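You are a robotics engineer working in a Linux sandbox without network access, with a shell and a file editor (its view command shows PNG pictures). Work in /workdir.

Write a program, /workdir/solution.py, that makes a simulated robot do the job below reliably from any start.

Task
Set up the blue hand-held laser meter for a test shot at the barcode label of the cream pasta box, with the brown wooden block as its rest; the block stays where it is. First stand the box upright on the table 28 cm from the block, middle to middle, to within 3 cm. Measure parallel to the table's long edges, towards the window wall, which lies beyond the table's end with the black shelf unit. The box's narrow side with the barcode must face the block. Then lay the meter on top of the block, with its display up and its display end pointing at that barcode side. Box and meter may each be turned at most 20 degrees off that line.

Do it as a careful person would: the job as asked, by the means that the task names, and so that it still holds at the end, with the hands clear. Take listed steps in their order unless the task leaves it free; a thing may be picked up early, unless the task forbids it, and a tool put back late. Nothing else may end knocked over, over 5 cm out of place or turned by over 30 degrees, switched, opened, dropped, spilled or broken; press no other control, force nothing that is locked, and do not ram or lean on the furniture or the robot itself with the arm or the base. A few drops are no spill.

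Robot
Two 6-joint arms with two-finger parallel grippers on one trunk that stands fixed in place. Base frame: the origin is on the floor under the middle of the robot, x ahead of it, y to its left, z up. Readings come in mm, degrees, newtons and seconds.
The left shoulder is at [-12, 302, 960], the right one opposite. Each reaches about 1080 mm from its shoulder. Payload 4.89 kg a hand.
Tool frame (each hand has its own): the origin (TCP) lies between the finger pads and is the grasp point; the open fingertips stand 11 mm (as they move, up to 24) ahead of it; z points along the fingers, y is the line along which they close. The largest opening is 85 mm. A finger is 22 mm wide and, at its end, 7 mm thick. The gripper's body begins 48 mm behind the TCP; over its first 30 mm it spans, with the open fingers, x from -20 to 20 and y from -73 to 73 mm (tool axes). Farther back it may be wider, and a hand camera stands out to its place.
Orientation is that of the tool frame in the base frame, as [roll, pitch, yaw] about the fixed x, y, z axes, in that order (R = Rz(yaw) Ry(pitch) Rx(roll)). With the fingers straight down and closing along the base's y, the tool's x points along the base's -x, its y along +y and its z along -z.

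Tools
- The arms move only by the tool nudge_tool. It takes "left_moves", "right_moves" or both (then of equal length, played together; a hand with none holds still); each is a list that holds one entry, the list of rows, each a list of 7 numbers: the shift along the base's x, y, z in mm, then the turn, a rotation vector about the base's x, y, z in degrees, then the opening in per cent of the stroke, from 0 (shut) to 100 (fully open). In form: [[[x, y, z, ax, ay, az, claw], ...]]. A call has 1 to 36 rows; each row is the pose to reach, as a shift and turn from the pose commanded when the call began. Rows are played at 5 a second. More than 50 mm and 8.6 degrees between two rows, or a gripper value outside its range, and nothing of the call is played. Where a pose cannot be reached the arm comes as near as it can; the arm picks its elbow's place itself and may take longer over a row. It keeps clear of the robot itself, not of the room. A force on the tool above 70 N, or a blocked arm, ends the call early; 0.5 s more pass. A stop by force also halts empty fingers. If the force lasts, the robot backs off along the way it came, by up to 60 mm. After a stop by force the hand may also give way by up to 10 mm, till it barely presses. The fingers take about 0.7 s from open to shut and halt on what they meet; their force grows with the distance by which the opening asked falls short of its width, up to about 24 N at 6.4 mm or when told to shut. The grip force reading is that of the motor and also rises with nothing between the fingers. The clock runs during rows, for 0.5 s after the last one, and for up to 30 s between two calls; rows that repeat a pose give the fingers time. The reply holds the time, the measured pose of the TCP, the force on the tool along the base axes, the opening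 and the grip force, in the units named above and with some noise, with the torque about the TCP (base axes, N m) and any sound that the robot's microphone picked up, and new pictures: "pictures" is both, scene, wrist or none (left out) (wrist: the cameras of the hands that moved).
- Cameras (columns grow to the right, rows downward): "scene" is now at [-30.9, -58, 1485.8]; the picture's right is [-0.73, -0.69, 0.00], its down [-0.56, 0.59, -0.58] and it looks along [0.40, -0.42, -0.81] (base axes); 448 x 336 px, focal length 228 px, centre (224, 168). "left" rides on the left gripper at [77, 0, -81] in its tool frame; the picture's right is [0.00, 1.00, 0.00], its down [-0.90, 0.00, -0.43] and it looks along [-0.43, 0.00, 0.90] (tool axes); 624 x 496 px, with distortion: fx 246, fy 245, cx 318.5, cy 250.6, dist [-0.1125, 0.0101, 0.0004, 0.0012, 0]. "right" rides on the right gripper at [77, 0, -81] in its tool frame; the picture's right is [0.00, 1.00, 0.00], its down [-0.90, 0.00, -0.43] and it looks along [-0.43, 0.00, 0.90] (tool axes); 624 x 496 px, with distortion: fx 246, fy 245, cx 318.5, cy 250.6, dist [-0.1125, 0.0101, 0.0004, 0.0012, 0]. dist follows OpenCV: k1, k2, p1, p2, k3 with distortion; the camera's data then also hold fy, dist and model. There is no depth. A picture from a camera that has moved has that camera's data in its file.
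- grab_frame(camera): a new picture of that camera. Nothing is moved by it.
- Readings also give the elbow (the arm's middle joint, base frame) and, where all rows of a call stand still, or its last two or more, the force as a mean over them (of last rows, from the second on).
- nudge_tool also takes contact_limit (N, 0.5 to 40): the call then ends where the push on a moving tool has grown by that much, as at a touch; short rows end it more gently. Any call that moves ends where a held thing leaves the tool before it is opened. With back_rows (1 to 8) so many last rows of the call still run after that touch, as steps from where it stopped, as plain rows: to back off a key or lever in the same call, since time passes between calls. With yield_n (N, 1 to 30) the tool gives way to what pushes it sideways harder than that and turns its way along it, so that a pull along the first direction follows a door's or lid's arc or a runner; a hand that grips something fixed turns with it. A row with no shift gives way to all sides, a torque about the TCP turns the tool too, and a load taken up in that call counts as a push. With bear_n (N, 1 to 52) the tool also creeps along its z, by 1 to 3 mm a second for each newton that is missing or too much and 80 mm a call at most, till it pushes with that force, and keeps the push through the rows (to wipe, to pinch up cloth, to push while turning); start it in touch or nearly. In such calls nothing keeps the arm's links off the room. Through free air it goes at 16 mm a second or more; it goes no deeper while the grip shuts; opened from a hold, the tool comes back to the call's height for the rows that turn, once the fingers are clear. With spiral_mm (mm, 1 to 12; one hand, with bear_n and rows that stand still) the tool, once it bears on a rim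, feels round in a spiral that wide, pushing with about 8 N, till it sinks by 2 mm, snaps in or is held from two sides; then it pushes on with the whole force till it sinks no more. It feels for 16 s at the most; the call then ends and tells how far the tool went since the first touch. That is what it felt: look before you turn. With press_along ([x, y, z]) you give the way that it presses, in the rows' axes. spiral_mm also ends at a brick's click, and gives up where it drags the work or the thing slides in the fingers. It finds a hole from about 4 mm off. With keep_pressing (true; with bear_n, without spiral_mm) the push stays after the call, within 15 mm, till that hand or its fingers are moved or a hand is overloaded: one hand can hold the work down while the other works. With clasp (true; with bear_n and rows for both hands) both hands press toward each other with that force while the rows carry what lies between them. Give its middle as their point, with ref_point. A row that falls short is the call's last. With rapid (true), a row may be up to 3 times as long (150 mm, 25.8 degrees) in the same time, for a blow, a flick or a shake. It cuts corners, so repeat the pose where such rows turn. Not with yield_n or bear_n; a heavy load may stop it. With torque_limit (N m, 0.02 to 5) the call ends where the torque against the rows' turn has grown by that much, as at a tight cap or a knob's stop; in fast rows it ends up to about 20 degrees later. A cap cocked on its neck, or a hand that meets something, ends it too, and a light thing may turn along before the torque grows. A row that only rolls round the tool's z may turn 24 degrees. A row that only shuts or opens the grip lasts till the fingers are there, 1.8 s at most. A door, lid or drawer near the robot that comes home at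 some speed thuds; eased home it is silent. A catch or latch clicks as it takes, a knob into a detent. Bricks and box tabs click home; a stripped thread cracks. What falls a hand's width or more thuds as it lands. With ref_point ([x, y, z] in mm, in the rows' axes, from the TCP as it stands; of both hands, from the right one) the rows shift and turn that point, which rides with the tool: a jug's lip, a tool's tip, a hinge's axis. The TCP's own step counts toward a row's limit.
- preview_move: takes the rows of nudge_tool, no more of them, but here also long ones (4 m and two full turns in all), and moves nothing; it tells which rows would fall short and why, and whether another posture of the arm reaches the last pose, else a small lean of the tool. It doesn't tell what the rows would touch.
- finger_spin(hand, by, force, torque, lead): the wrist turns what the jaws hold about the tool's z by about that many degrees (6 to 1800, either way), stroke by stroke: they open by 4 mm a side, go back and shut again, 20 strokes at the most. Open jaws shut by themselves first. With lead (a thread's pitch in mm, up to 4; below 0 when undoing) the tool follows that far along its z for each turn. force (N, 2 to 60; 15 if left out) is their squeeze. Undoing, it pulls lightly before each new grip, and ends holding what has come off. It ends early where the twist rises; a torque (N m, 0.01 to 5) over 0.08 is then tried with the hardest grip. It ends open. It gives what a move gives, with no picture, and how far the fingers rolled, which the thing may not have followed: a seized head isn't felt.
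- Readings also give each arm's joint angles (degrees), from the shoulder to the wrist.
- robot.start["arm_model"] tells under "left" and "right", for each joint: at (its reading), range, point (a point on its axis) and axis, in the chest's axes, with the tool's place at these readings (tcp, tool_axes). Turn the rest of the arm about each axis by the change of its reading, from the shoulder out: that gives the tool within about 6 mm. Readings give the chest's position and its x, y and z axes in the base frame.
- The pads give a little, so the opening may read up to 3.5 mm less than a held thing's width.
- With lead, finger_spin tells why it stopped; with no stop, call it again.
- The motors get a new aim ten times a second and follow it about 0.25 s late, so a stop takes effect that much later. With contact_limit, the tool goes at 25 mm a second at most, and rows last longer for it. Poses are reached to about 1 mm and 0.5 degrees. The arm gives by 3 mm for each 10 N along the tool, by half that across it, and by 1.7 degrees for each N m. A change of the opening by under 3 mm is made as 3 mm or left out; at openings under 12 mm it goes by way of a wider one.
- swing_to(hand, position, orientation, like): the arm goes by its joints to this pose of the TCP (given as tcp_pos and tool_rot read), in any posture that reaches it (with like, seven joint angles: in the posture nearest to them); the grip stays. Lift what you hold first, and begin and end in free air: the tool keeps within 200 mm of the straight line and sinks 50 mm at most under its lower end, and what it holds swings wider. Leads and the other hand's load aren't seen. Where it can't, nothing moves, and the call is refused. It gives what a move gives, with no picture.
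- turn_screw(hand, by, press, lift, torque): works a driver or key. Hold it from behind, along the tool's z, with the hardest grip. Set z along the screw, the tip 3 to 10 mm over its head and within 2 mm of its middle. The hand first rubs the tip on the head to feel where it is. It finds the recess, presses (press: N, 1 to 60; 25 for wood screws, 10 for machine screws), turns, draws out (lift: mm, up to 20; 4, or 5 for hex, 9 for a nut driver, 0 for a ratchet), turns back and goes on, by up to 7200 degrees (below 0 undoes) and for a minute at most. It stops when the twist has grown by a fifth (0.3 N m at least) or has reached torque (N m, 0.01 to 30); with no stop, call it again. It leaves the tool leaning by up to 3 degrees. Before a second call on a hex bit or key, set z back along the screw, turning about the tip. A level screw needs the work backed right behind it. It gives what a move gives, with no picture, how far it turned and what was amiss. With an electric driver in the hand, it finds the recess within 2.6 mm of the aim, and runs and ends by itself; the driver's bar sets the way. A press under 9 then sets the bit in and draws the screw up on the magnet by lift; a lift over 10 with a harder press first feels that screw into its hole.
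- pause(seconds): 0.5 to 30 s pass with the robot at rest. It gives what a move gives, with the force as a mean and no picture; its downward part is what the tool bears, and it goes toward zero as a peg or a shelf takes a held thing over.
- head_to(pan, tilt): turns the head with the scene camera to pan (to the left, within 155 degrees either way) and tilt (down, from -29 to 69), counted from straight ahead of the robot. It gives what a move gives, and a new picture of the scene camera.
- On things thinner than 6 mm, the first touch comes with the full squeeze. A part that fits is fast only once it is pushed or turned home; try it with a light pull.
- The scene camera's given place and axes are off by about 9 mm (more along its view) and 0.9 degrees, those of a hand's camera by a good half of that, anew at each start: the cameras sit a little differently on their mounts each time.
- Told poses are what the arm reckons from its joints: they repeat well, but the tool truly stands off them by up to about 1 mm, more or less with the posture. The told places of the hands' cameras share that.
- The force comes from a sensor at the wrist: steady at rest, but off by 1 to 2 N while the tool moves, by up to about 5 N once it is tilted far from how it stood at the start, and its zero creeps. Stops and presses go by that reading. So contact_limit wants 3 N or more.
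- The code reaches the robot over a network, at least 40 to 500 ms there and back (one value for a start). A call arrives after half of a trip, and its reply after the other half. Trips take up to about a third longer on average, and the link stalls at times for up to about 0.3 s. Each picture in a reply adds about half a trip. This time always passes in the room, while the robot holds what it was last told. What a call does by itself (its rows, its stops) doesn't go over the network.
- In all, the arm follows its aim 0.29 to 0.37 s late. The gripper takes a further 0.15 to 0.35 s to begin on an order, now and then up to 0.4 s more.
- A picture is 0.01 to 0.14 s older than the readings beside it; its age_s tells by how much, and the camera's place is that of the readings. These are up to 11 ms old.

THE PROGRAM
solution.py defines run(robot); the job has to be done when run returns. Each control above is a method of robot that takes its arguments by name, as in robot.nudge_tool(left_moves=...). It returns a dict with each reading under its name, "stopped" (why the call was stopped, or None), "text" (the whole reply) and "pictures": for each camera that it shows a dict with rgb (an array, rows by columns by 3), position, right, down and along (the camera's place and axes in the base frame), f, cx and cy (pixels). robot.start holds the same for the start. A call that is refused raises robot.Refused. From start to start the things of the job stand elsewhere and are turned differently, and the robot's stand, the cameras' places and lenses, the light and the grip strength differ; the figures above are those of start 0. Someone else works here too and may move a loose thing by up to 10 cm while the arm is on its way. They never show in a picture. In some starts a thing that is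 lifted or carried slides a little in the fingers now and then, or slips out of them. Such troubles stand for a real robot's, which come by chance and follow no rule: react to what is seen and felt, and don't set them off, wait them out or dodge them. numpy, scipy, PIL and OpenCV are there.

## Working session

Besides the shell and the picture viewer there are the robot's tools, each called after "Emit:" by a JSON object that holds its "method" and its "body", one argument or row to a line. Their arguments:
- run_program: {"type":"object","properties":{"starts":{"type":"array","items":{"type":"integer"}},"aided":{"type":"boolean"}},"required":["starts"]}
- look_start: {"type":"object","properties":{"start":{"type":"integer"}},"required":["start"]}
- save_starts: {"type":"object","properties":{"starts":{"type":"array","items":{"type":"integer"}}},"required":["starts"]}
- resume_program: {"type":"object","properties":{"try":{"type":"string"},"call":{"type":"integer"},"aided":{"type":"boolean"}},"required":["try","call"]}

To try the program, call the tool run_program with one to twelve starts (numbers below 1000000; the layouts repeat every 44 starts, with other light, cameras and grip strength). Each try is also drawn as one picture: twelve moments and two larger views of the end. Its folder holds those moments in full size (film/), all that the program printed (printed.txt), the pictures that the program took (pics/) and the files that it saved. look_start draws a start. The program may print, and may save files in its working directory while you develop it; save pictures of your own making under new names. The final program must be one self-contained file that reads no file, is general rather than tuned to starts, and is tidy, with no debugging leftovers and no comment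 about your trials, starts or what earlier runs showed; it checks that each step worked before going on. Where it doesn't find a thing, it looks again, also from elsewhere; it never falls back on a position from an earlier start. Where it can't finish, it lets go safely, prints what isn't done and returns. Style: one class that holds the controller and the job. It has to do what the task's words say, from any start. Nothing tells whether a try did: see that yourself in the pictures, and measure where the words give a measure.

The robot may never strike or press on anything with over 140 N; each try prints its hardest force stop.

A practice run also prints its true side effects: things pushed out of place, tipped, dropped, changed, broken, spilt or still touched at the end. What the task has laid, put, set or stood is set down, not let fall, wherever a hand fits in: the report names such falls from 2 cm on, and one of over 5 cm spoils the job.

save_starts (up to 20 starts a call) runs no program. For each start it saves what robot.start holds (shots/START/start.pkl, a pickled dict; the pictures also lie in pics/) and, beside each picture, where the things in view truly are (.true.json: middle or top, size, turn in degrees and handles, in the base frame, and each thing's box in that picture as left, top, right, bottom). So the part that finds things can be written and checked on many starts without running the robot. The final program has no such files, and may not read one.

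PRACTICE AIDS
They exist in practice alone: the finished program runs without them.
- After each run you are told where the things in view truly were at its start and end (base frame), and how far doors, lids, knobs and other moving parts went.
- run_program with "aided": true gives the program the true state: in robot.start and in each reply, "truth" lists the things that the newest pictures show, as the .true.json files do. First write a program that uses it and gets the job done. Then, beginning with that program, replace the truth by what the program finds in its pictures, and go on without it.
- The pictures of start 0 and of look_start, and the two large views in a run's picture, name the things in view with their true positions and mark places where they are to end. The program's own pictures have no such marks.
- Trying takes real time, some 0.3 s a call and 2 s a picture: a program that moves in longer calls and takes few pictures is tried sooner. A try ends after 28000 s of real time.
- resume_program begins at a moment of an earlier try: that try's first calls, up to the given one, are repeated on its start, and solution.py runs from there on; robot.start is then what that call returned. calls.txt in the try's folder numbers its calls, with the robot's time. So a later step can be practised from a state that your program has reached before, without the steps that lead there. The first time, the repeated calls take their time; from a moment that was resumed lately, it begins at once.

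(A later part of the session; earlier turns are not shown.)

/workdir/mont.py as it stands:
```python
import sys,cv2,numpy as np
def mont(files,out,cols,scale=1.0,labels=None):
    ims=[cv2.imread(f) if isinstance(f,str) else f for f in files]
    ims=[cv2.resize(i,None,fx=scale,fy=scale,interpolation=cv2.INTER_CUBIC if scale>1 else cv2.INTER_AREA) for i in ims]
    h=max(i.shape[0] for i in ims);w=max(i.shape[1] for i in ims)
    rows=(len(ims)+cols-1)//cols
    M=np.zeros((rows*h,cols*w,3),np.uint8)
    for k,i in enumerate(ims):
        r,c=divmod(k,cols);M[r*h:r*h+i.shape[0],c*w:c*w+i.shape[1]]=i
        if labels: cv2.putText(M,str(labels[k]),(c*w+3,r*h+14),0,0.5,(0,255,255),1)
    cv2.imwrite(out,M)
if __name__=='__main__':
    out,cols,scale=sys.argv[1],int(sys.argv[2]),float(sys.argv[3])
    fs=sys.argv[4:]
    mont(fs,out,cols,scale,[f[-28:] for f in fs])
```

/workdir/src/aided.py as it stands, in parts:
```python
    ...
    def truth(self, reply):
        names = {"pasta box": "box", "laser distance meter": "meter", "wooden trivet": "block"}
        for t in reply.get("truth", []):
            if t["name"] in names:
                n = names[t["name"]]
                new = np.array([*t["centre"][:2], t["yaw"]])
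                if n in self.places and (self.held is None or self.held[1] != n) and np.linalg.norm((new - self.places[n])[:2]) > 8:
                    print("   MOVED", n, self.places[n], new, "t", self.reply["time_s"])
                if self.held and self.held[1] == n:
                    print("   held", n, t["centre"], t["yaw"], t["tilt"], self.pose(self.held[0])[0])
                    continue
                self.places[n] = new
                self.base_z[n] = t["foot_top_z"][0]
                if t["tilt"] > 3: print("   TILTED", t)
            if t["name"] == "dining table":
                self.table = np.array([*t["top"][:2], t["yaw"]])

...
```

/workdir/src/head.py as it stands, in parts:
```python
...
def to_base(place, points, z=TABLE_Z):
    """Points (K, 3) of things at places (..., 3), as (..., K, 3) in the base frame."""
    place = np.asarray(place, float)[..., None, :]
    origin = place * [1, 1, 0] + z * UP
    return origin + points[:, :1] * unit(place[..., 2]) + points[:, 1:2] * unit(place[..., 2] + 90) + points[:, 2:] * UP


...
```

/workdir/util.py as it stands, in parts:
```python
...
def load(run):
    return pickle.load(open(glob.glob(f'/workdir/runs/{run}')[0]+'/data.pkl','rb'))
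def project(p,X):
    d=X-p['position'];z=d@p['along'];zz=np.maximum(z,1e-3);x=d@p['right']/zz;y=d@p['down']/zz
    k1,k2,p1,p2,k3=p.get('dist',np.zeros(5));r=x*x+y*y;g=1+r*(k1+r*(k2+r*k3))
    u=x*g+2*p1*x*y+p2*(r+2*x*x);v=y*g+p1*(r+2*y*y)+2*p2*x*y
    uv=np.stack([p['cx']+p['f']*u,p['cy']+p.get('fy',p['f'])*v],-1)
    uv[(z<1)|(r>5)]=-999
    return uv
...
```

View /workdir/v/s.png

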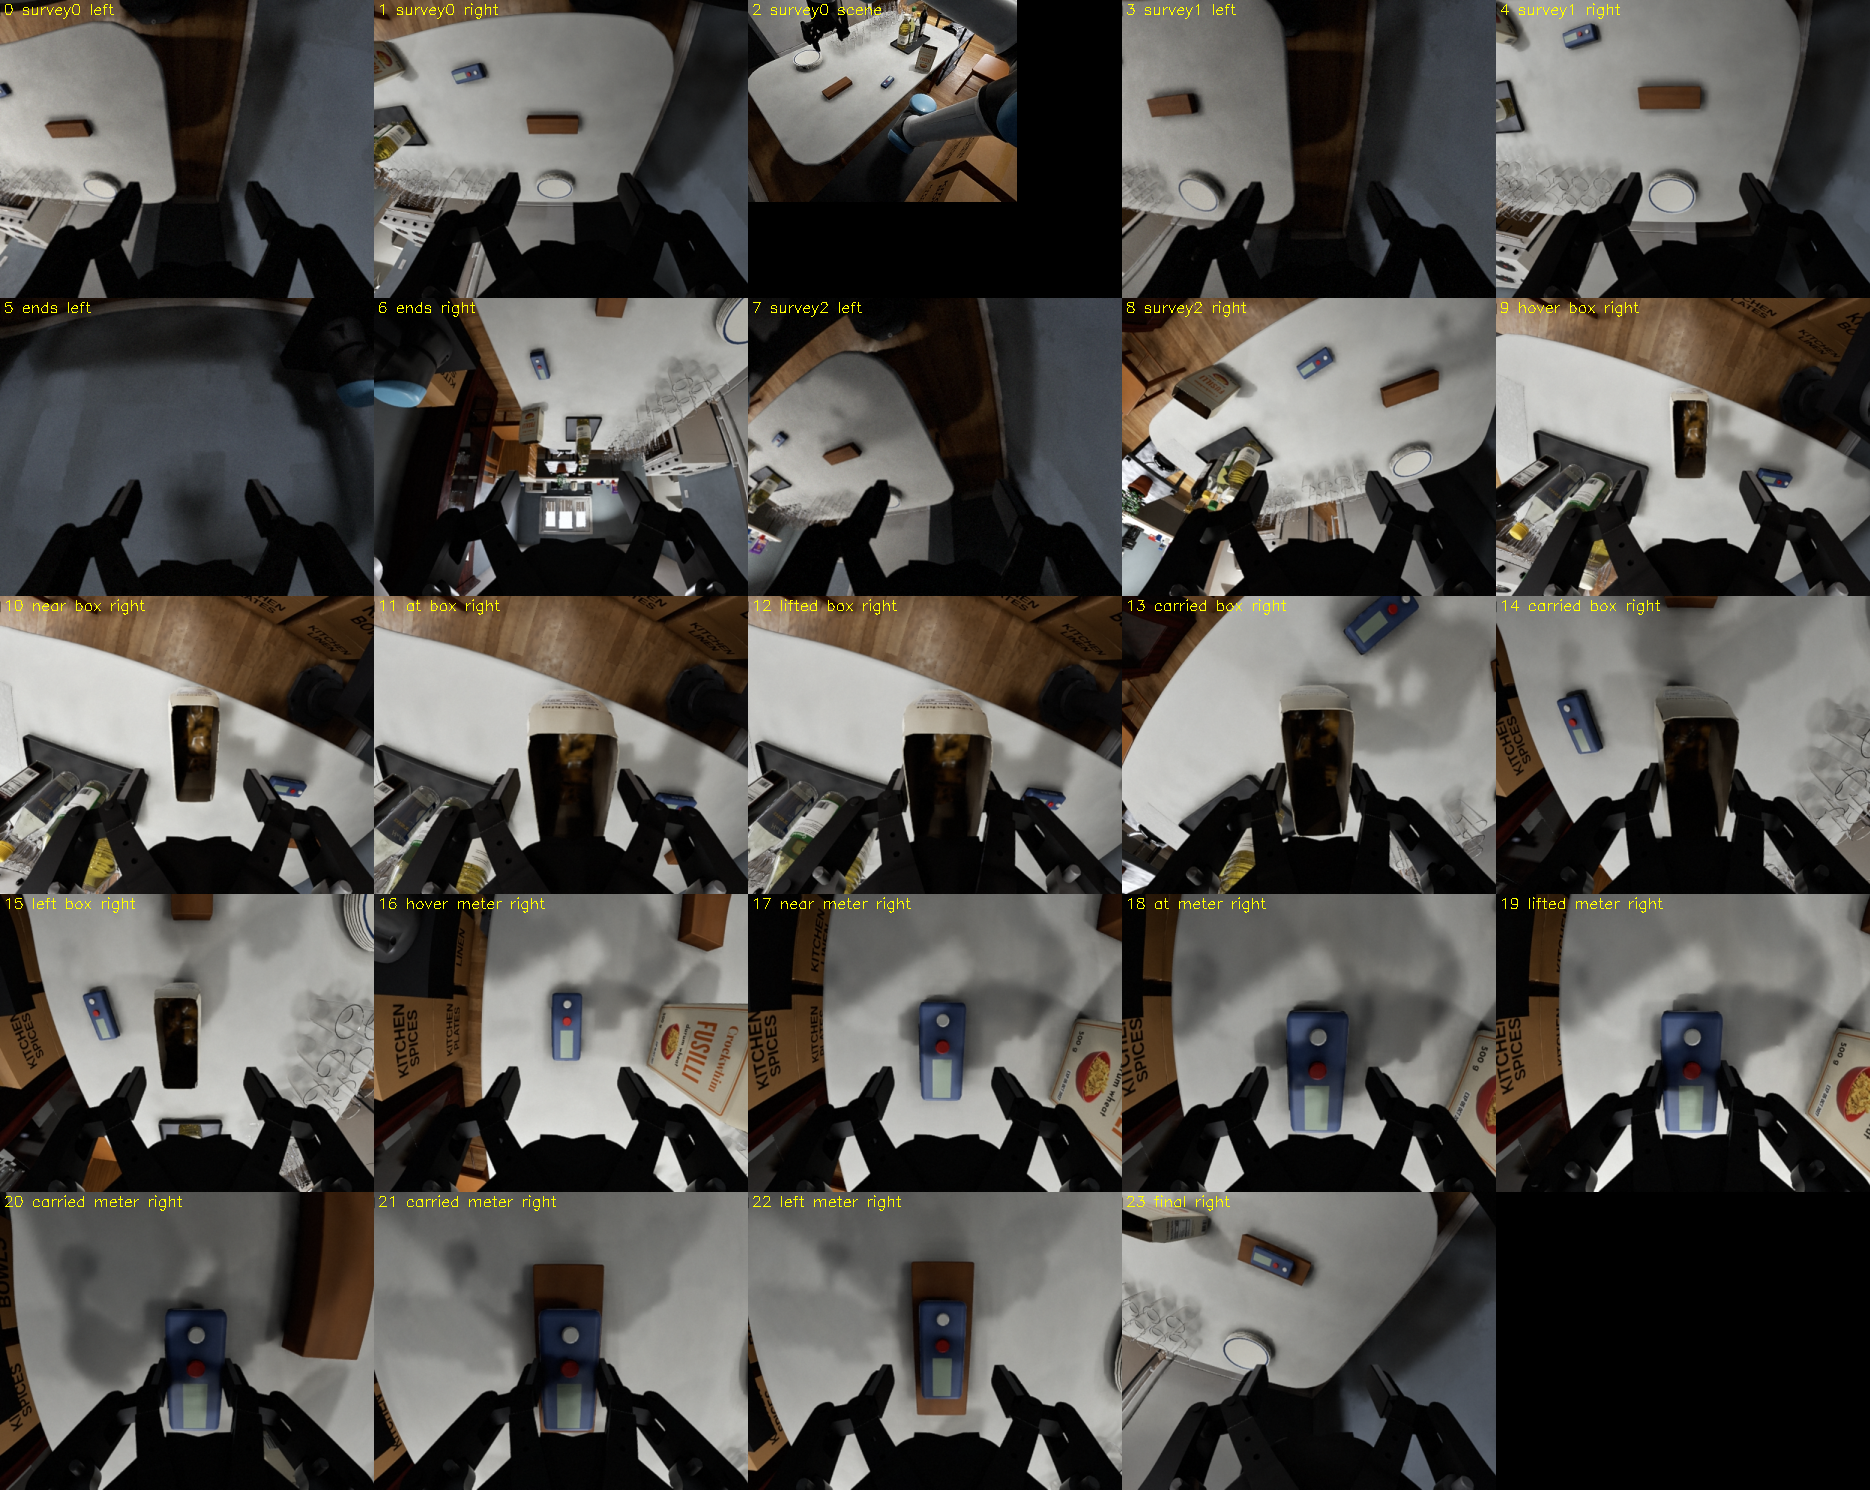

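```bash
cd /workdir; for s in 0 11 33; do echo == $s; cut -c1-230 runs/009_start$s/log.txt | grep -v -E "hover|near|down|back|open" | head -48; done
```

```text
== 0
True
True
True
True
plan box ('right', [180.0, 0.0, 0.0, 161.0, 85.0, 0.0], [603.0, -572.0, 90.0], np.float64(0.7), True)
  35.2 shut           right  [305.7, -889.4, 926.0] [-0.53, -0.37, 0.79] [0.06, -0.3, -0.01] 55.1 23.6
  37.9 lift True      right  [305.9, -889.2, 944.0] [-0.21, -0.15, -5.27] [0.05, -0.01, -0.01] 55.1 23.6
   held box [306.0, -889.0, 878.0] -160.0 0 [ 305.9 -889.2  944. ]
  45.1 carry True     right  [479.4, -754.7, 945.9] [-5.16, -0.72, 8.01] [-0.03, 0.12, 0.03] 56.1 23.2
   held box [474.0, -752.0, 860.0] 147.0 1 [ 479.4 -754.7  945.9]
  51.3 carry True     right  [604.0, -571.9, 941.2] [-1.93, -1.66, 0.89] [0.04, 0.05, 0.08] 56.4 22.1
   held box [596.0, -568.0, 863.0] 91.0 7 [ 604.  -571.9  941.2]
  52.8 lower False    right stopped in row 3 (right hand): the force on the tool changed by as much as was asked; the commanded pose now l [603.8, -571.8, 941.4] None [0.04, -0.1, -0.02] 56.1 21.4
   now box [ 586. -568.   90.] wanted [ 603. -572.   90.]
plan meter ('right', [0.0, -12.0, 0.0, 28.0, 85.0, 0.6], [603.0, -292.0, -90.0], np.float64(1.4), True)
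  70.8 shut           right  [398.2, -574.9, 793.8] [-0.39, 0.12, 1.96] [0.05, -0.05, 0.0] 47.9 23.4
  73.4 lift True      right  [398.2, -574.9, 811.4] [-0.43, 0.36, -1.47] [-0.04, -0.08, -0.03] 47.9 23.5
   held meter [398.0, -575.0, 796.0] -82.0 0 [ 398.2 -574.9  811.4]
  78.1 carry True     right  [473.9, -414.4, 810.8] [-0.38, -0.14, -1.0] [0.03, -0.07, -0.03] 47.9 23.3
   held meter [474.0, -414.0, 795.0] -86.0 0 [ 473.9 -414.4  810.8]
  82.9 carry True     right  [603.5, -291.9, 845.7] [-0.26, 0.09, -1.09] [0.0, -0.05, 0.02] 47.9 23.6
   held meter [603.0, -292.0, 830.0] -90.0 0 [ 603.5 -291.9  845.7]
  85.3 lower False    right stopped in row 7 (right hand): the force on the tool changed by as much as was asked; the commanded pose now l [602.8, -292.0, 828.8] None [-0.01, -0.03, 0.01] 47.9 23.6
   now meter [ 603. -292.  -90.] wanted [ 603. -292.  -90.]
True
RESULT box [-17.   4.   0.] meter [0. 0. 0.] {'box': 765.0, 'meter': 800.0, 'block': 765.0}
== 11
True
True
True
True
plan box ('left', [180.0, 20.0, 0.0, 168.0, 85.0, 1.4], [930.0, 110.0, 135.0], np.float64(1.9), True)
  44.1 shut           left  [605.4, 7.5, 933.3] [-0.92, -0.02, -0.09] [0.05, -0.13, -0.05] 55.4 20.6
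  46.8 lift True      left  [605.8, 7.6, 951.0] [-0.66, -0.31, -6.02] [0.11, -0.1, -0.04] 55.4 20.7
   held box [605.0, 7.0, 878.0] -115.0 0 [605.8   7.6 951. ]
  53.6 carry True     left  [767.2, 59.2, 950.8] [0.01, -0.08, -6.35] [0.01, -0.02, 0.02] 55.4 20.6
   held box [766.0, 59.0, 878.0] -170.0 1 [767.2  59.2 950.8]
  60.3 carry True     left  [929.4, 110.1, 954.0] [-3.43, 0.12, 3.79] [-0.15, 0.25, 0.0] 51.9 19.3
   held box [917.0, 119.0, 860.0] 138.0 1 [929.4 110.1 954. ]
  62.3 lower False    left stopped in row 3 (left hand): the force on the tool changed by as much as was asked; the commanded pose now li [929.1, 109.8, 953.9] None [-0.05, 0.04, -0.01] 51.9 19.4
   now box [916. 118. 138.] wanted [929.98989873 110.01010127 135.        ]
plan meter ('left', [180.0, -24.0, 0.0, 29.0, 85.0, 1.6], [732.0, 308.0, -45.0], np.float64(3.4), True)
  84.8 shut           left  [307.8, 257.8, 794.2] [0.03, 0.36, 0.69] [-0.06, 0.04, -0.01] 48.0 20.7
  87.6 lift True      left  [308.1, 257.9, 812.0] [-0.07, 0.3, -1.21] [-0.05, 0.07, -0.01] 48.0 20.3
   held meter [308.0, 258.0, 796.0] -155.0 0 [308.1 257.9 812. ]
  95.6 carry True     left  [519.5, 282.5, 812.1] [-0.72, -0.16, 3.3] [-0.1, 0.1, -0.03] 48.4 21.1
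   held meter [518.0, 278.0, 778.0] -106.0 0 [519.5 282.5 812.1]
  99.1 carry False    left stopped in row 11 (left hand): the held thing left the tool; the commanded pose is now the measured one [618.7, 294.4, 846.2] None [-0.14, 0.16, -0.05] 37.1 1.4
   held meter [590.0, 285.0, 778.0] -85.0 0 [618.7 294.4 846.2]
   now meter [590. 285. -85.] wanted [732. 308. -45.]
plan meter ('left', [0.0, 0.0, 0.0, 27.0, 85.0, 0.0], [732.0, 308.0, -45.0], np.float64(0.3), True)
 125.0 shut           left  [590.1, 285.1, 792.4] [-0.11, 0.34, 0.09] [-0.08, 0.02, 0.04] 48.0 20.7
 127.8 lift False     left stopped in row 11 (left hand): the held thing left the tool; the commanded pose is now the measured one [590.0, 284.6, 840.7] [0.04, 0.46, -0.44] [-0.07, 0.03, 0.0] 37.4 0.1
   held meter [588.0, 281.0, 778.0] -77.0 0 [590.  284.6 840.7]
   now meter [588. 281. -77.] wanted [732. 308. -45.]
plan meter ('left', [0.0, 0.0, 0.0, 27.0, 85.0, 0.0], [732.0, 308.0, -45.0], np.float64(0.3), True)
 147.2 shut           left  [588.6, 280.6, 791.7] [-0.4, 0.33, -0.16] [-0.08, -0.09, 0.01] 48.0 20.5
 150.4 lift True      left  [588.2, 280.7, 829.6] [-0.35, 0.27, -1.84] [-0.03, -0.04, -0.02] 48.0 19.8
   held meter [588.0, 281.0, 816.0] -77.0 0 [588.2 280.7 829.6]
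 154.3 carry True     left  [660.0, 294.9, 845.3] [-0.28, -0.14, -1.57] [-0.01, -0.03, 0.01] 48.0 20.3
   held meter [660.0, 296.0, 831.0] -62.0 0 [660.  294.9 845.3]
 158.3 carry True     left  [732.1, 307.6, 845.2] [-0.37, 0.29, -1.41] [-0.09, -0.09, -0.01] 48.0 20.7
   held meter [731.0, 308.0, 824.0] -45.0 1 [732.1 307.6 845.2]
 160.8 lower False    left stopped in row 6 (left hand): the force on the tool changed by as much as was asked; the commanded pose now li [732.0, 307.7, 834.7] None [-0.06, 0.03, 0.0] 48.0 20.7
   now meter [731. 308. -45.] wanted [732. 308. -45.]
True
RESULT box [-14.   8.   3.] meter [-1.  0.  0.] {'box': 765.0, 'meter': 800.0, 'block': 765.0}
== 33
True
True
True
True
plan box ('right', [180.0, 0.0, 0.0, 161.0, 85.0, 0.0], [807.0, -150.0, 180.0], np.float64(6.0), False)
  35.0 shut           right  [759.8, -206.4, 925.9] [-0.12, -0.45, 0.6] [0.11, 0.01, 0.06] 54.7 37.8
  37.5 lift True      right  [759.7, -206.4, 942.1] [0.3, -0.26, -4.82] [0.01, 0.02, 0.01] 54.7 37.6
   held box [760.0, -206.0, 862.0] -115.0 0 [ 759.7 -206.4  942.1]
  41.9 carry True     right  [783.3, -177.7, 946.0] [-0.13, -0.4, -5.8] [0.03, -0.05, 0.03] 54.7 38.2
   held box [783.0, -178.0, 866.0] -147.0 1 [ 783.3 -177.7  946. ]
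  46.4 carry True     right  [807.4, -151.1, 946.5] [-0.47, -1.56, 1.81] [0.02, -0.05, 0.06] 55.1 38.5
   held box [806.0, -152.0, 860.0] -179.0 0 [ 807.4 -151.1  946.5]
  47.6 lower False    right stopped in row 3 (right hand): the force on the tool changed by as much as was asked; the commanded pose now l [807.2, -150.9, 946.5] None [0.06, -0.09, 0.0] 55.1 38.1
   now box [ 806. -152. -179.] wanted [ 806.99494937 -150.49494937  180.        ]
plan box ('left', [180.0, 45.0, -37.0, 164.0, 85.0, 2.0], [974.0, 25.0, 135.0], np.float64(2.1), True)
  71.0 shut           left  [769.1, -152.8, 930.2] [-0.18, 0.07, -0.29] [0.0, -0.13, 0.03] 54.7 37.6
  74.1 lift True      left  [768.9, -152.7, 950.2] [-0.6, -0.18, 0.17] [0.07, -0.16, -0.02] 54.7 36.8
   held box [801.0, -152.0, 860.0] -179.0 0 [ 768.9 -152.7  950.2]
  77.8 carry True     left  [853.9, -50.3, 950.4] [-2.12, -2.6, 4.25] [-0.4, -0.02, -0.09] 54.7 36.9
   held box [883.0, -63.0, 860.0] 158.0 1 [853.9 -50.3 950.4]
  81.7 carry True     left  [947.8, 51.0, 950.1] [-1.65, -4.23, 9.5] [-0.53, 0.27, 0.0] 54.7 37.4
   held box [970.0, 29.0, 860.0] 135.0 0 [947.8  51.  950.1]
  82.9 lower False    left stopped in row 3 (left hand): the force on the tool changed by as much as was asked; the commanded pose now li [948.2, 51.5, 950.2] None [-0.36, 0.02, -0.16] 54.7 37.1
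   now box [972.  30. 135.] wanted [973.98989873  25.01010127 135.        ]
plan meter ('left', [0.0, 0.0, 0.0, 27.0, 85.0, 0.0], [776.0, 223.0, -45.0], np.float64(0.7), True)
 102.8 shut           left  [541.5, -61.7, 792.1] [-0.14, -0.21, 0.45] [0.04, 0.0, -0.01] 47.9 38.4
 105.3 lift True      left  [541.9, -62.1, 809.9] [0.02, 0.26, -1.29] [-0.05, 0.02, -0.01] 47.9 38.3
   held meter [542.0, -62.0, 796.0] -162.0 0 [541.9 -62.1 809.9]
 108.2 carry False    left stopped in row 11 (left hand): the held thing left the tool; the commanded pose is now the measured one [589.0, -4.6, 815.5] None [0.04, 0.05, 0.05] 13.9 35.4
   held meter [586.0, -9.0, 778.0] -136.0 0 [589.   -4.6 815.5]
   now meter [ 580.   -3. -136.] wanted [776. 223. -45.]
plan meter ('left', [0.0, 0.0, 0.0, 27.0, 85.0, 0.0], [776.0, 223.0, -45.0], np.float64(0.5), True)
 123.7 shut           left  [580.3, -3.1, 791.9] [0.1, 0.39, 0.45] [-0.06, 0.04, 0.01] 47.9 37.9
 126.2 lift True      left  [580.2, -3.2, 809.3] [0.08, 0.19, -1.44] [-0.01, -0.01, 0.01] 47.9 38.0
   held meter [580.0, -3.0, 796.0] -136.0 0 [580.2  -3.2 809.3]
 129.8 carry False    left stopped in row 12 (left hand): the held thing left the tool; the commanded pose is now the measured one [641.0, 67.1, 815.2] None [0.01, -0.12, 0.01] 13.9 38.8
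   held meter [640.0, 64.0, 778.0] -109.0 0 [641.   67.1 815.2]
   now meter [ 647.   62. -109.] wanted [776. 223. -45.]
plan meter ('left', [0.0, 0.0, 0.0, 27.0, 85.0, 0.0], [776.0, 223.0, -45.0], np.float64(0.4), True)
 145.3 shut           left  [646.6, 62.6, 791.9] [-0.13, 0.25, 0.42] [0.06, -0.06, -0.03] 47.9 37.3
 147.8 lift True      left  [646.3, 62.5, 809.5] [0.08, 0.12, -1.31] [-0.01, 0.0, -0.01] 47.9 37.3
   held meter [646.0, 62.0, 796.0] -109.0 0 [646.3  62.5 809.5]
 152.2 carry True     left  [712.0, 142.8, 845.7] [-0.37, 0.02, -1.23] [-0.01, -0.05, 0.0] 47.9 37.5
   held meter [713.0, 142.0, 832.0] -76.0 0 [712.  142.8 845.7]
 153.7 carry False    left stopped in row 5 (left hand): the held thing left the tool; the commanded pose is now the measured one [730.2, 165.7, 844.9] None [0.01, 0.03, -0.01] 34.0 2.0
   held meter [722.0, 147.0, 778.0] -79.0 0 [730.2 165.7 844.9]
   now meter [722. 147. -79.] wanted [776. 223. -45.]
plan meter ('left', [0.0, 0.0, 0.0, 27.0, 85.0, 0.0], [776.0, 223.0, -45.0], np.float64(2.1), True)
```

```bash
cd /workdir; cat > ds.py <<'E'
import pickle,glob,numpy as np,os
NAMES={"pasta box":"box","laser distance meter":"meter","wooden trivet":"block","dining table":"table"}
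def runs(pat='00[789]_*'):
    for f in sorted(glob.glob(f'/workdir/runs/{pat}/data.pkl')):
        D=pickle.load(open(f,'rb'))
        for d in D['data']:
            d['T']={NAMES[t['name']]:t for t in (d.get('truth') or []) if t['name'] in NAMES}
        yield f.split('/')[-2],D
E
cat > col.py <<'E'
from ds import *;from util import project
import cv2,solution as S
import matplotlib; matplotlib.use('Agg')
E
python3 -c "import matplotlib" ; python3 - <<'E'
import sys; sys.path.insert(0,'/workdir')
from ds import *;from util import project
import cv2,solution as S
rng=np.random.default_rng(0)
P={'block':(-90,90,-28,28,35),'blue':(-52,-48,-15,15,26),'blue2':(-30,0,14,20,26),'disp':(12,42,-8,8,26),'red':(-15,-9,-3,3,32),'white':(-41,-35,-3,3,32),'open':(-50,50,-18,18,190)}
O={'block':'block','open':'box'}
for run,D in runs():
    out={}
    for d in D['data']:
        if d['camera']=='scene' or d['held']: continue
        p=d['picture'];im=p['rgb'].astype(float)
        g=np.c_[rng.uniform(-700,700,3000),rng.uniform(-420,0,3000)*-1,np.zeros(3000)]
        uv=project(p,S.to_base(D['table'],g));ok=(uv[:,0]>0)&(uv[:,0]<623)&(uv[:,1]>0)&(uv[:,1]<280)
        if ok.sum()<100: continue
        c=im[uv[ok,1].astype(int),uv[ok,0].astype(int)];w=np.median(c,0)
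        out.setdefault('tab'+d['camera'][0],[]).append(np.r_[w[0]/w[1],w[2]/w[1],w[1]/100][None])
        for k,(a,b,c0,e,z) in P.items():
            t=d['T'].get(O.get(k,'meter'))
            if not t or not d['tag'].startswith(('hover','near','left')) and k not in('block','open'): continue
            X=S.to_base([*t['centre'][:2],t['yaw']],np.c_[rng.uniform(a,b,30),rng.uniform(c0,e,30),np.full(30,z)],t['foot_top_z'][0])
            uv=project(p,X);ok=(uv[:,0]>0)&(uv[:,0]<623)&(uv[:,1]>0)&(uv[:,1]<280)
            if ok.all():
                c=np.median(im[uv[:,1].astype(int),uv[:,0].astype(int)],0)/w
                out.setdefault(k,[]).append(c[None])
    print(run,' '.join(f"{k}{np.median(np.vstack(v),0).round(2).tolist()}" for k,v in out.items()).replace(', ',' '))
E
```

```text
007_start0 tabl[1.01 0.97 1.48] block[0.58 0.38 0.24] tabr[1.0 0.97 1.59] open[0.2 0.11 0.03]
007_start1 tabl[0.95 1.05 1.54] block[0.63 0.41 0.26] tabr[0.96 1.04 1.5] open[0.06 0.05 0.03]
007_start11 tabl[1.01 1.01 1.65] block[0.69 0.46 0.31] open[0.08 0.04 0.03] tabr[1.0 1.02 1.91]
007_start13 tabl[1.02 0.98 1.47] block[0.72 0.47 0.31] open[0.14 0.08 0.03] tabr[1.05 0.99 1.61]
007_start19 tabl[1.01 0.99 1.63] block[0.68 0.45 0.3] tabr[0.96 1.01 1.87]
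007_start2 tabl[1.02 0.97 1.31] block[0.73 0.49 0.32] open[0.06 0.04 0.02] tabr[0.98 1.01 1.62]
007_start3 tabl[0.98 1.02 1.76] block[0.65 0.42 0.27] tabr[0.97 1.04 1.64] open[0.44 0.41 0.36]
007_start30 tabl[0.99 0.95 1.73] block[0.72 0.48 0.32] open[0.12 0.09 0.05] tabr[0.97 0.98 1.52]
007_start33 tabl[0.99 0.97 1.39] tabr[0.97 1.0 1.62] block[0.71 0.46 0.28] open[0.08 0.05 0.03]
007_start8 tabl[0.98 1.01 1.56] tabr[0.96 1.02 1.29] open[0.09 0.05 0.02]
008_start8 tabl[0.98 1.01 1.52] tabr[0.97 1.03 1.36] open[0.11 0.07 0.03] block[0.86 0.82 0.79] blue[0.38 0.42 0.53] blue2[0.33 0.38 0.55] disp[0.56 0.65 0.63] red[0.8 0.3 0.3] white[0.76 0.78 0.79]
009_start0 tabl[1.01 0.96 1.48] block[0.57 0.4 0.27] tabr[1.0 0.97 1.5] open[0.17 0.1 0.04] blue[0.29 0.38 0.59] blue2[0.36 0.44 0.66] disp[1.12 1.24 1.19] red[0.66 0.38 0.46] white[1.07 1.08 1.08]
009_start1 tabl[0.96 1.04 1.52] block[0.6 0.41 0.27] tabr[0.98 1.02 1.6] open[0.06 0.05 0.03] blue[0.28 0.4 0.66] blue2[0.34 0.45 0.7] disp[1.04 1.2 1.12] red[1.04 0.36 0.35] white[1.38 1.43 1.42]
009_start11 tabl[1.01 1.01 1.66] block[0.68 0.45 0.34] open[0.06 0.04 0.02] tabr[1.0 1.02 1.92] blue[0.35 0.43 0.68] blue2[0.55 0.65 0.92] disp[0.82 0.89 0.84] red[0.88 0.32 0.34] white[1.19 1.2 1.22]
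009_start13 tabl[1.02 0.98 1.46] block[0.69 0.46 0.3] open[0.15 0.09 0.05] tabr[1.05 0.99 1.54] blue[0.52 0.56 0.64] blue2[0.23 0.3 0.48] disp[0.69 0.77 0.7] red[0.45 0.22 0.37] white[0.58 0.61 0.67]
009_start18 tabl[1.01 0.96 1.8] block[0.48 0.3 0.17] open[0.04 0.04 0.02] tabr[1.02 0.97 1.87]
009_start19 tabl[1.01 0.99 1.61] tabr[0.96 1.01 1.86] block[0.6 0.41 0.28] blue[0.29 0.36 0.57] blue2[0.35 0.41 0.6] disp[0.88 0.97 0.9] red[0.62 0.34 0.38] white[0.72 0.76 0.87]
009_start25 tabl[0.98 0.99 1.78] block[0.63 0.41 0.26] tabr[0.97 1.0 2.03] open[0.11 0.06 0.03] blue[0.08 0.12 0.23] blue2[0.11 0.16 0.28] disp[0.59 0.67 0.61] red[0.33 0.05 0.09] white[0.29 0.35 0.35]
009_start3 tabl[0.98 1.01 1.8] block[0.61 0.39 0.26] tabr[0.97 1.04 1.62] open[0.82 0.78 0.71] blue[0.24 0.31 0.5] blue2[0.4 0.48 0.69] red[0.81 0.24 0.24] white[0.57 0.56 0.57] disp[0.76 0.86 0.8]
009_start30 tabl[0.99 0.95 1.63] block[0.7 0.45 0.31] open[0.13 0.09 0.05] tabr[0.97 0.98 1.5] blue[0.14 0.2 0.34] blue2[0.35 0.43 0.62] disp[0.89 0.99 0.9] red[0.42 0.14 0.21] white[0.47 0.5 0.52]
009_start33 tabl[0.99 0.97 1.39] tabr[0.97 0.98 1.73] block[0.69 0.45 0.3] open[0.09 0.05 0.02] blue[0.25 0.33 0.52] blue2[0.36 0.43 0.66] disp[0.82 0.92 0.84] red[0.49 0.12 0.13] white[1.01 1.01 1.0]Traceback (most recent call last):
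  File "<string>", line 1, in <module>
    import matplotlib
ModuleNotFoundError: No module named 'matplotlib'
```

```bash
cd /workdir; cat > vt.py <<'E'
import numpy as np,cv2
from ds import *
from mont import mont
import solution as S
FOCAL=250.;CANVAS=(860,650);CENTRE=np.array([430.,325.])
LENS=np.array([[FOCAL,0,CENTRE[0]],[0,FOCAL,CENTRE[1]],[0,0,1]])
def und(p):
    K=np.array([[p['f'],0,p['cx']],[0,p.get('fy',p['f']),p['cy']],[0,0,1]])
    m=cv2.initUndistortRectifyMap(K,np.array(p.get('dist',np.zeros(5))),None,LENS,CANVAS,cv2.CV_32FC1)
    return cv2.remap(p['rgb'].astype(np.float32),*m,cv2.INTER_LINEAR,borderValue=0)
ims=[];lab=[]
import sys
for run,D in runs(sys.argv[1]):
    for i in map(int,sys.argv[2:]):
        d=D['data'][i];p=d['picture'];im=p['rgb'].astype(np.float32)
        g=im[...,1];sat=(im.max(2)-im.min(2))/(im.max(2)+1)
        ok=(sat<.2)&(g>np.percentile(g[sat<.2],60));w=np.median(im[ok],0)
        c=cv2.GaussianBlur(im/w,(0,0),0.7)
        warm=(c[...,0]-c[...,2])/(c[...,0]+c[...,2]+0.06)
        v=np.stack([np.clip(-warm*4,0,1),np.clip(abs(warm)*12-.4,0,1)*.4,np.clip(warm*4,0,1)],-1)*255
        ims+= [(np.clip(c[...,::-1],0,1.3)/1.3*255).astype(np.uint8),v.astype(np.uint8)];lab+=[run+d['tag'],str(w)]
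mont(ims,'v/s.png',4,0.75,lab)
E
python3 vt.py '009_start13' 1 4 8 9 10 16 17 18 20 22
```

```text
Traceback (most recent call last):
  File "/workdir/vt.py", line 15, in <module>
    d=D['data'][i];p=d['picture'];im=p['rgb'].astype(np.float32)
      ~~~~~~~~~^^^
IndexError: list index out of range
```

View /workdir/v/s.png

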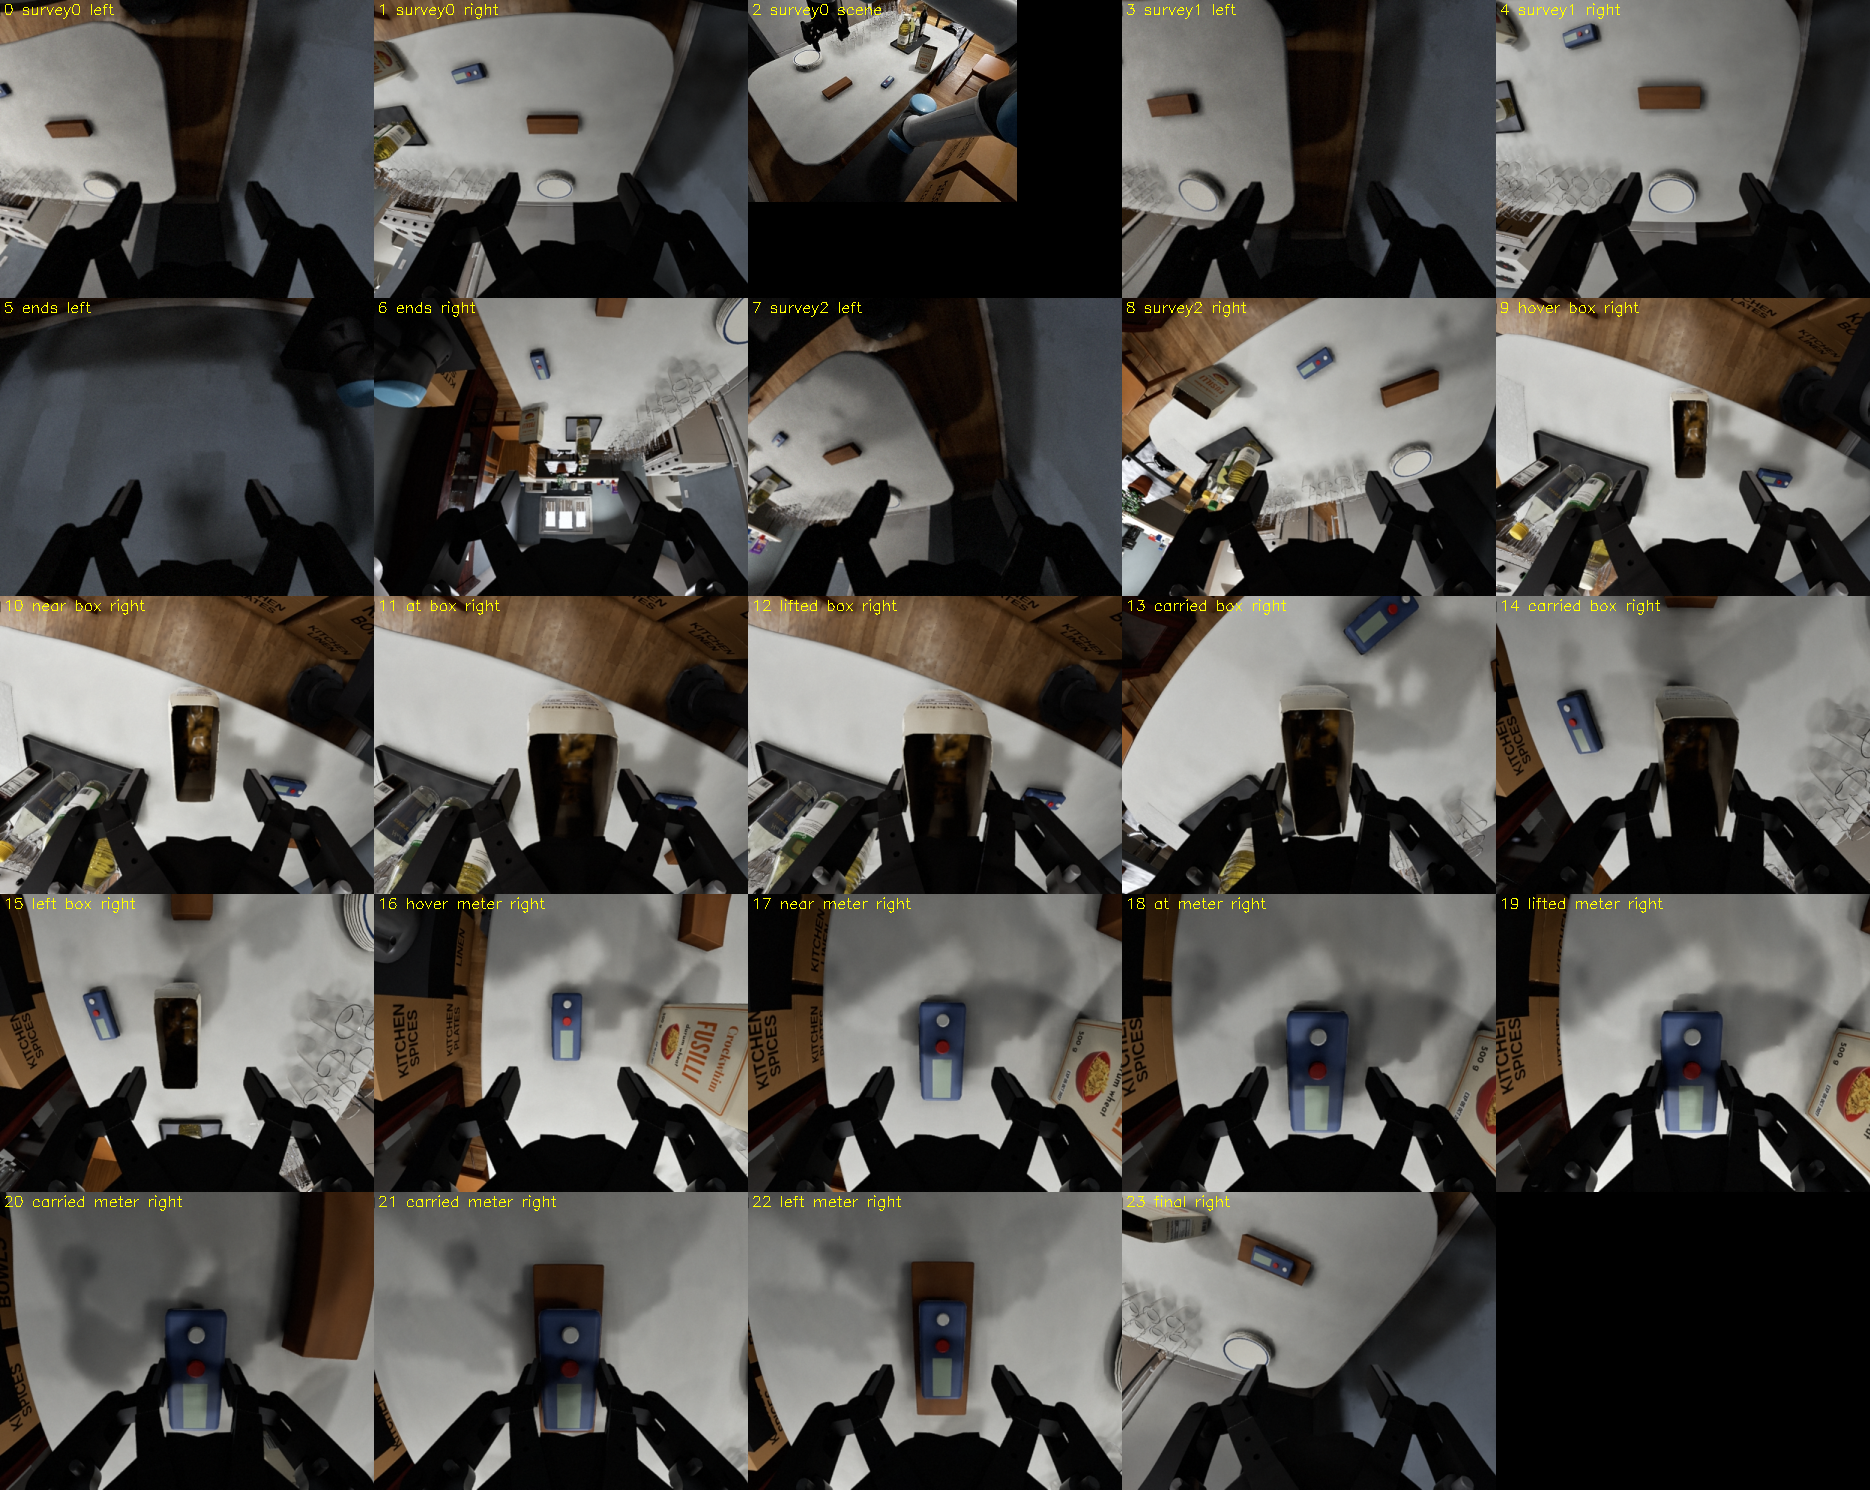

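```bash
cd /workdir; rm v/s.png; python3 vt.py '009_start13' 1 4 8 9 15 16 && python3 vt.py '009_start13' 1 4 8 9 15 16
```

```text
(no output)
```

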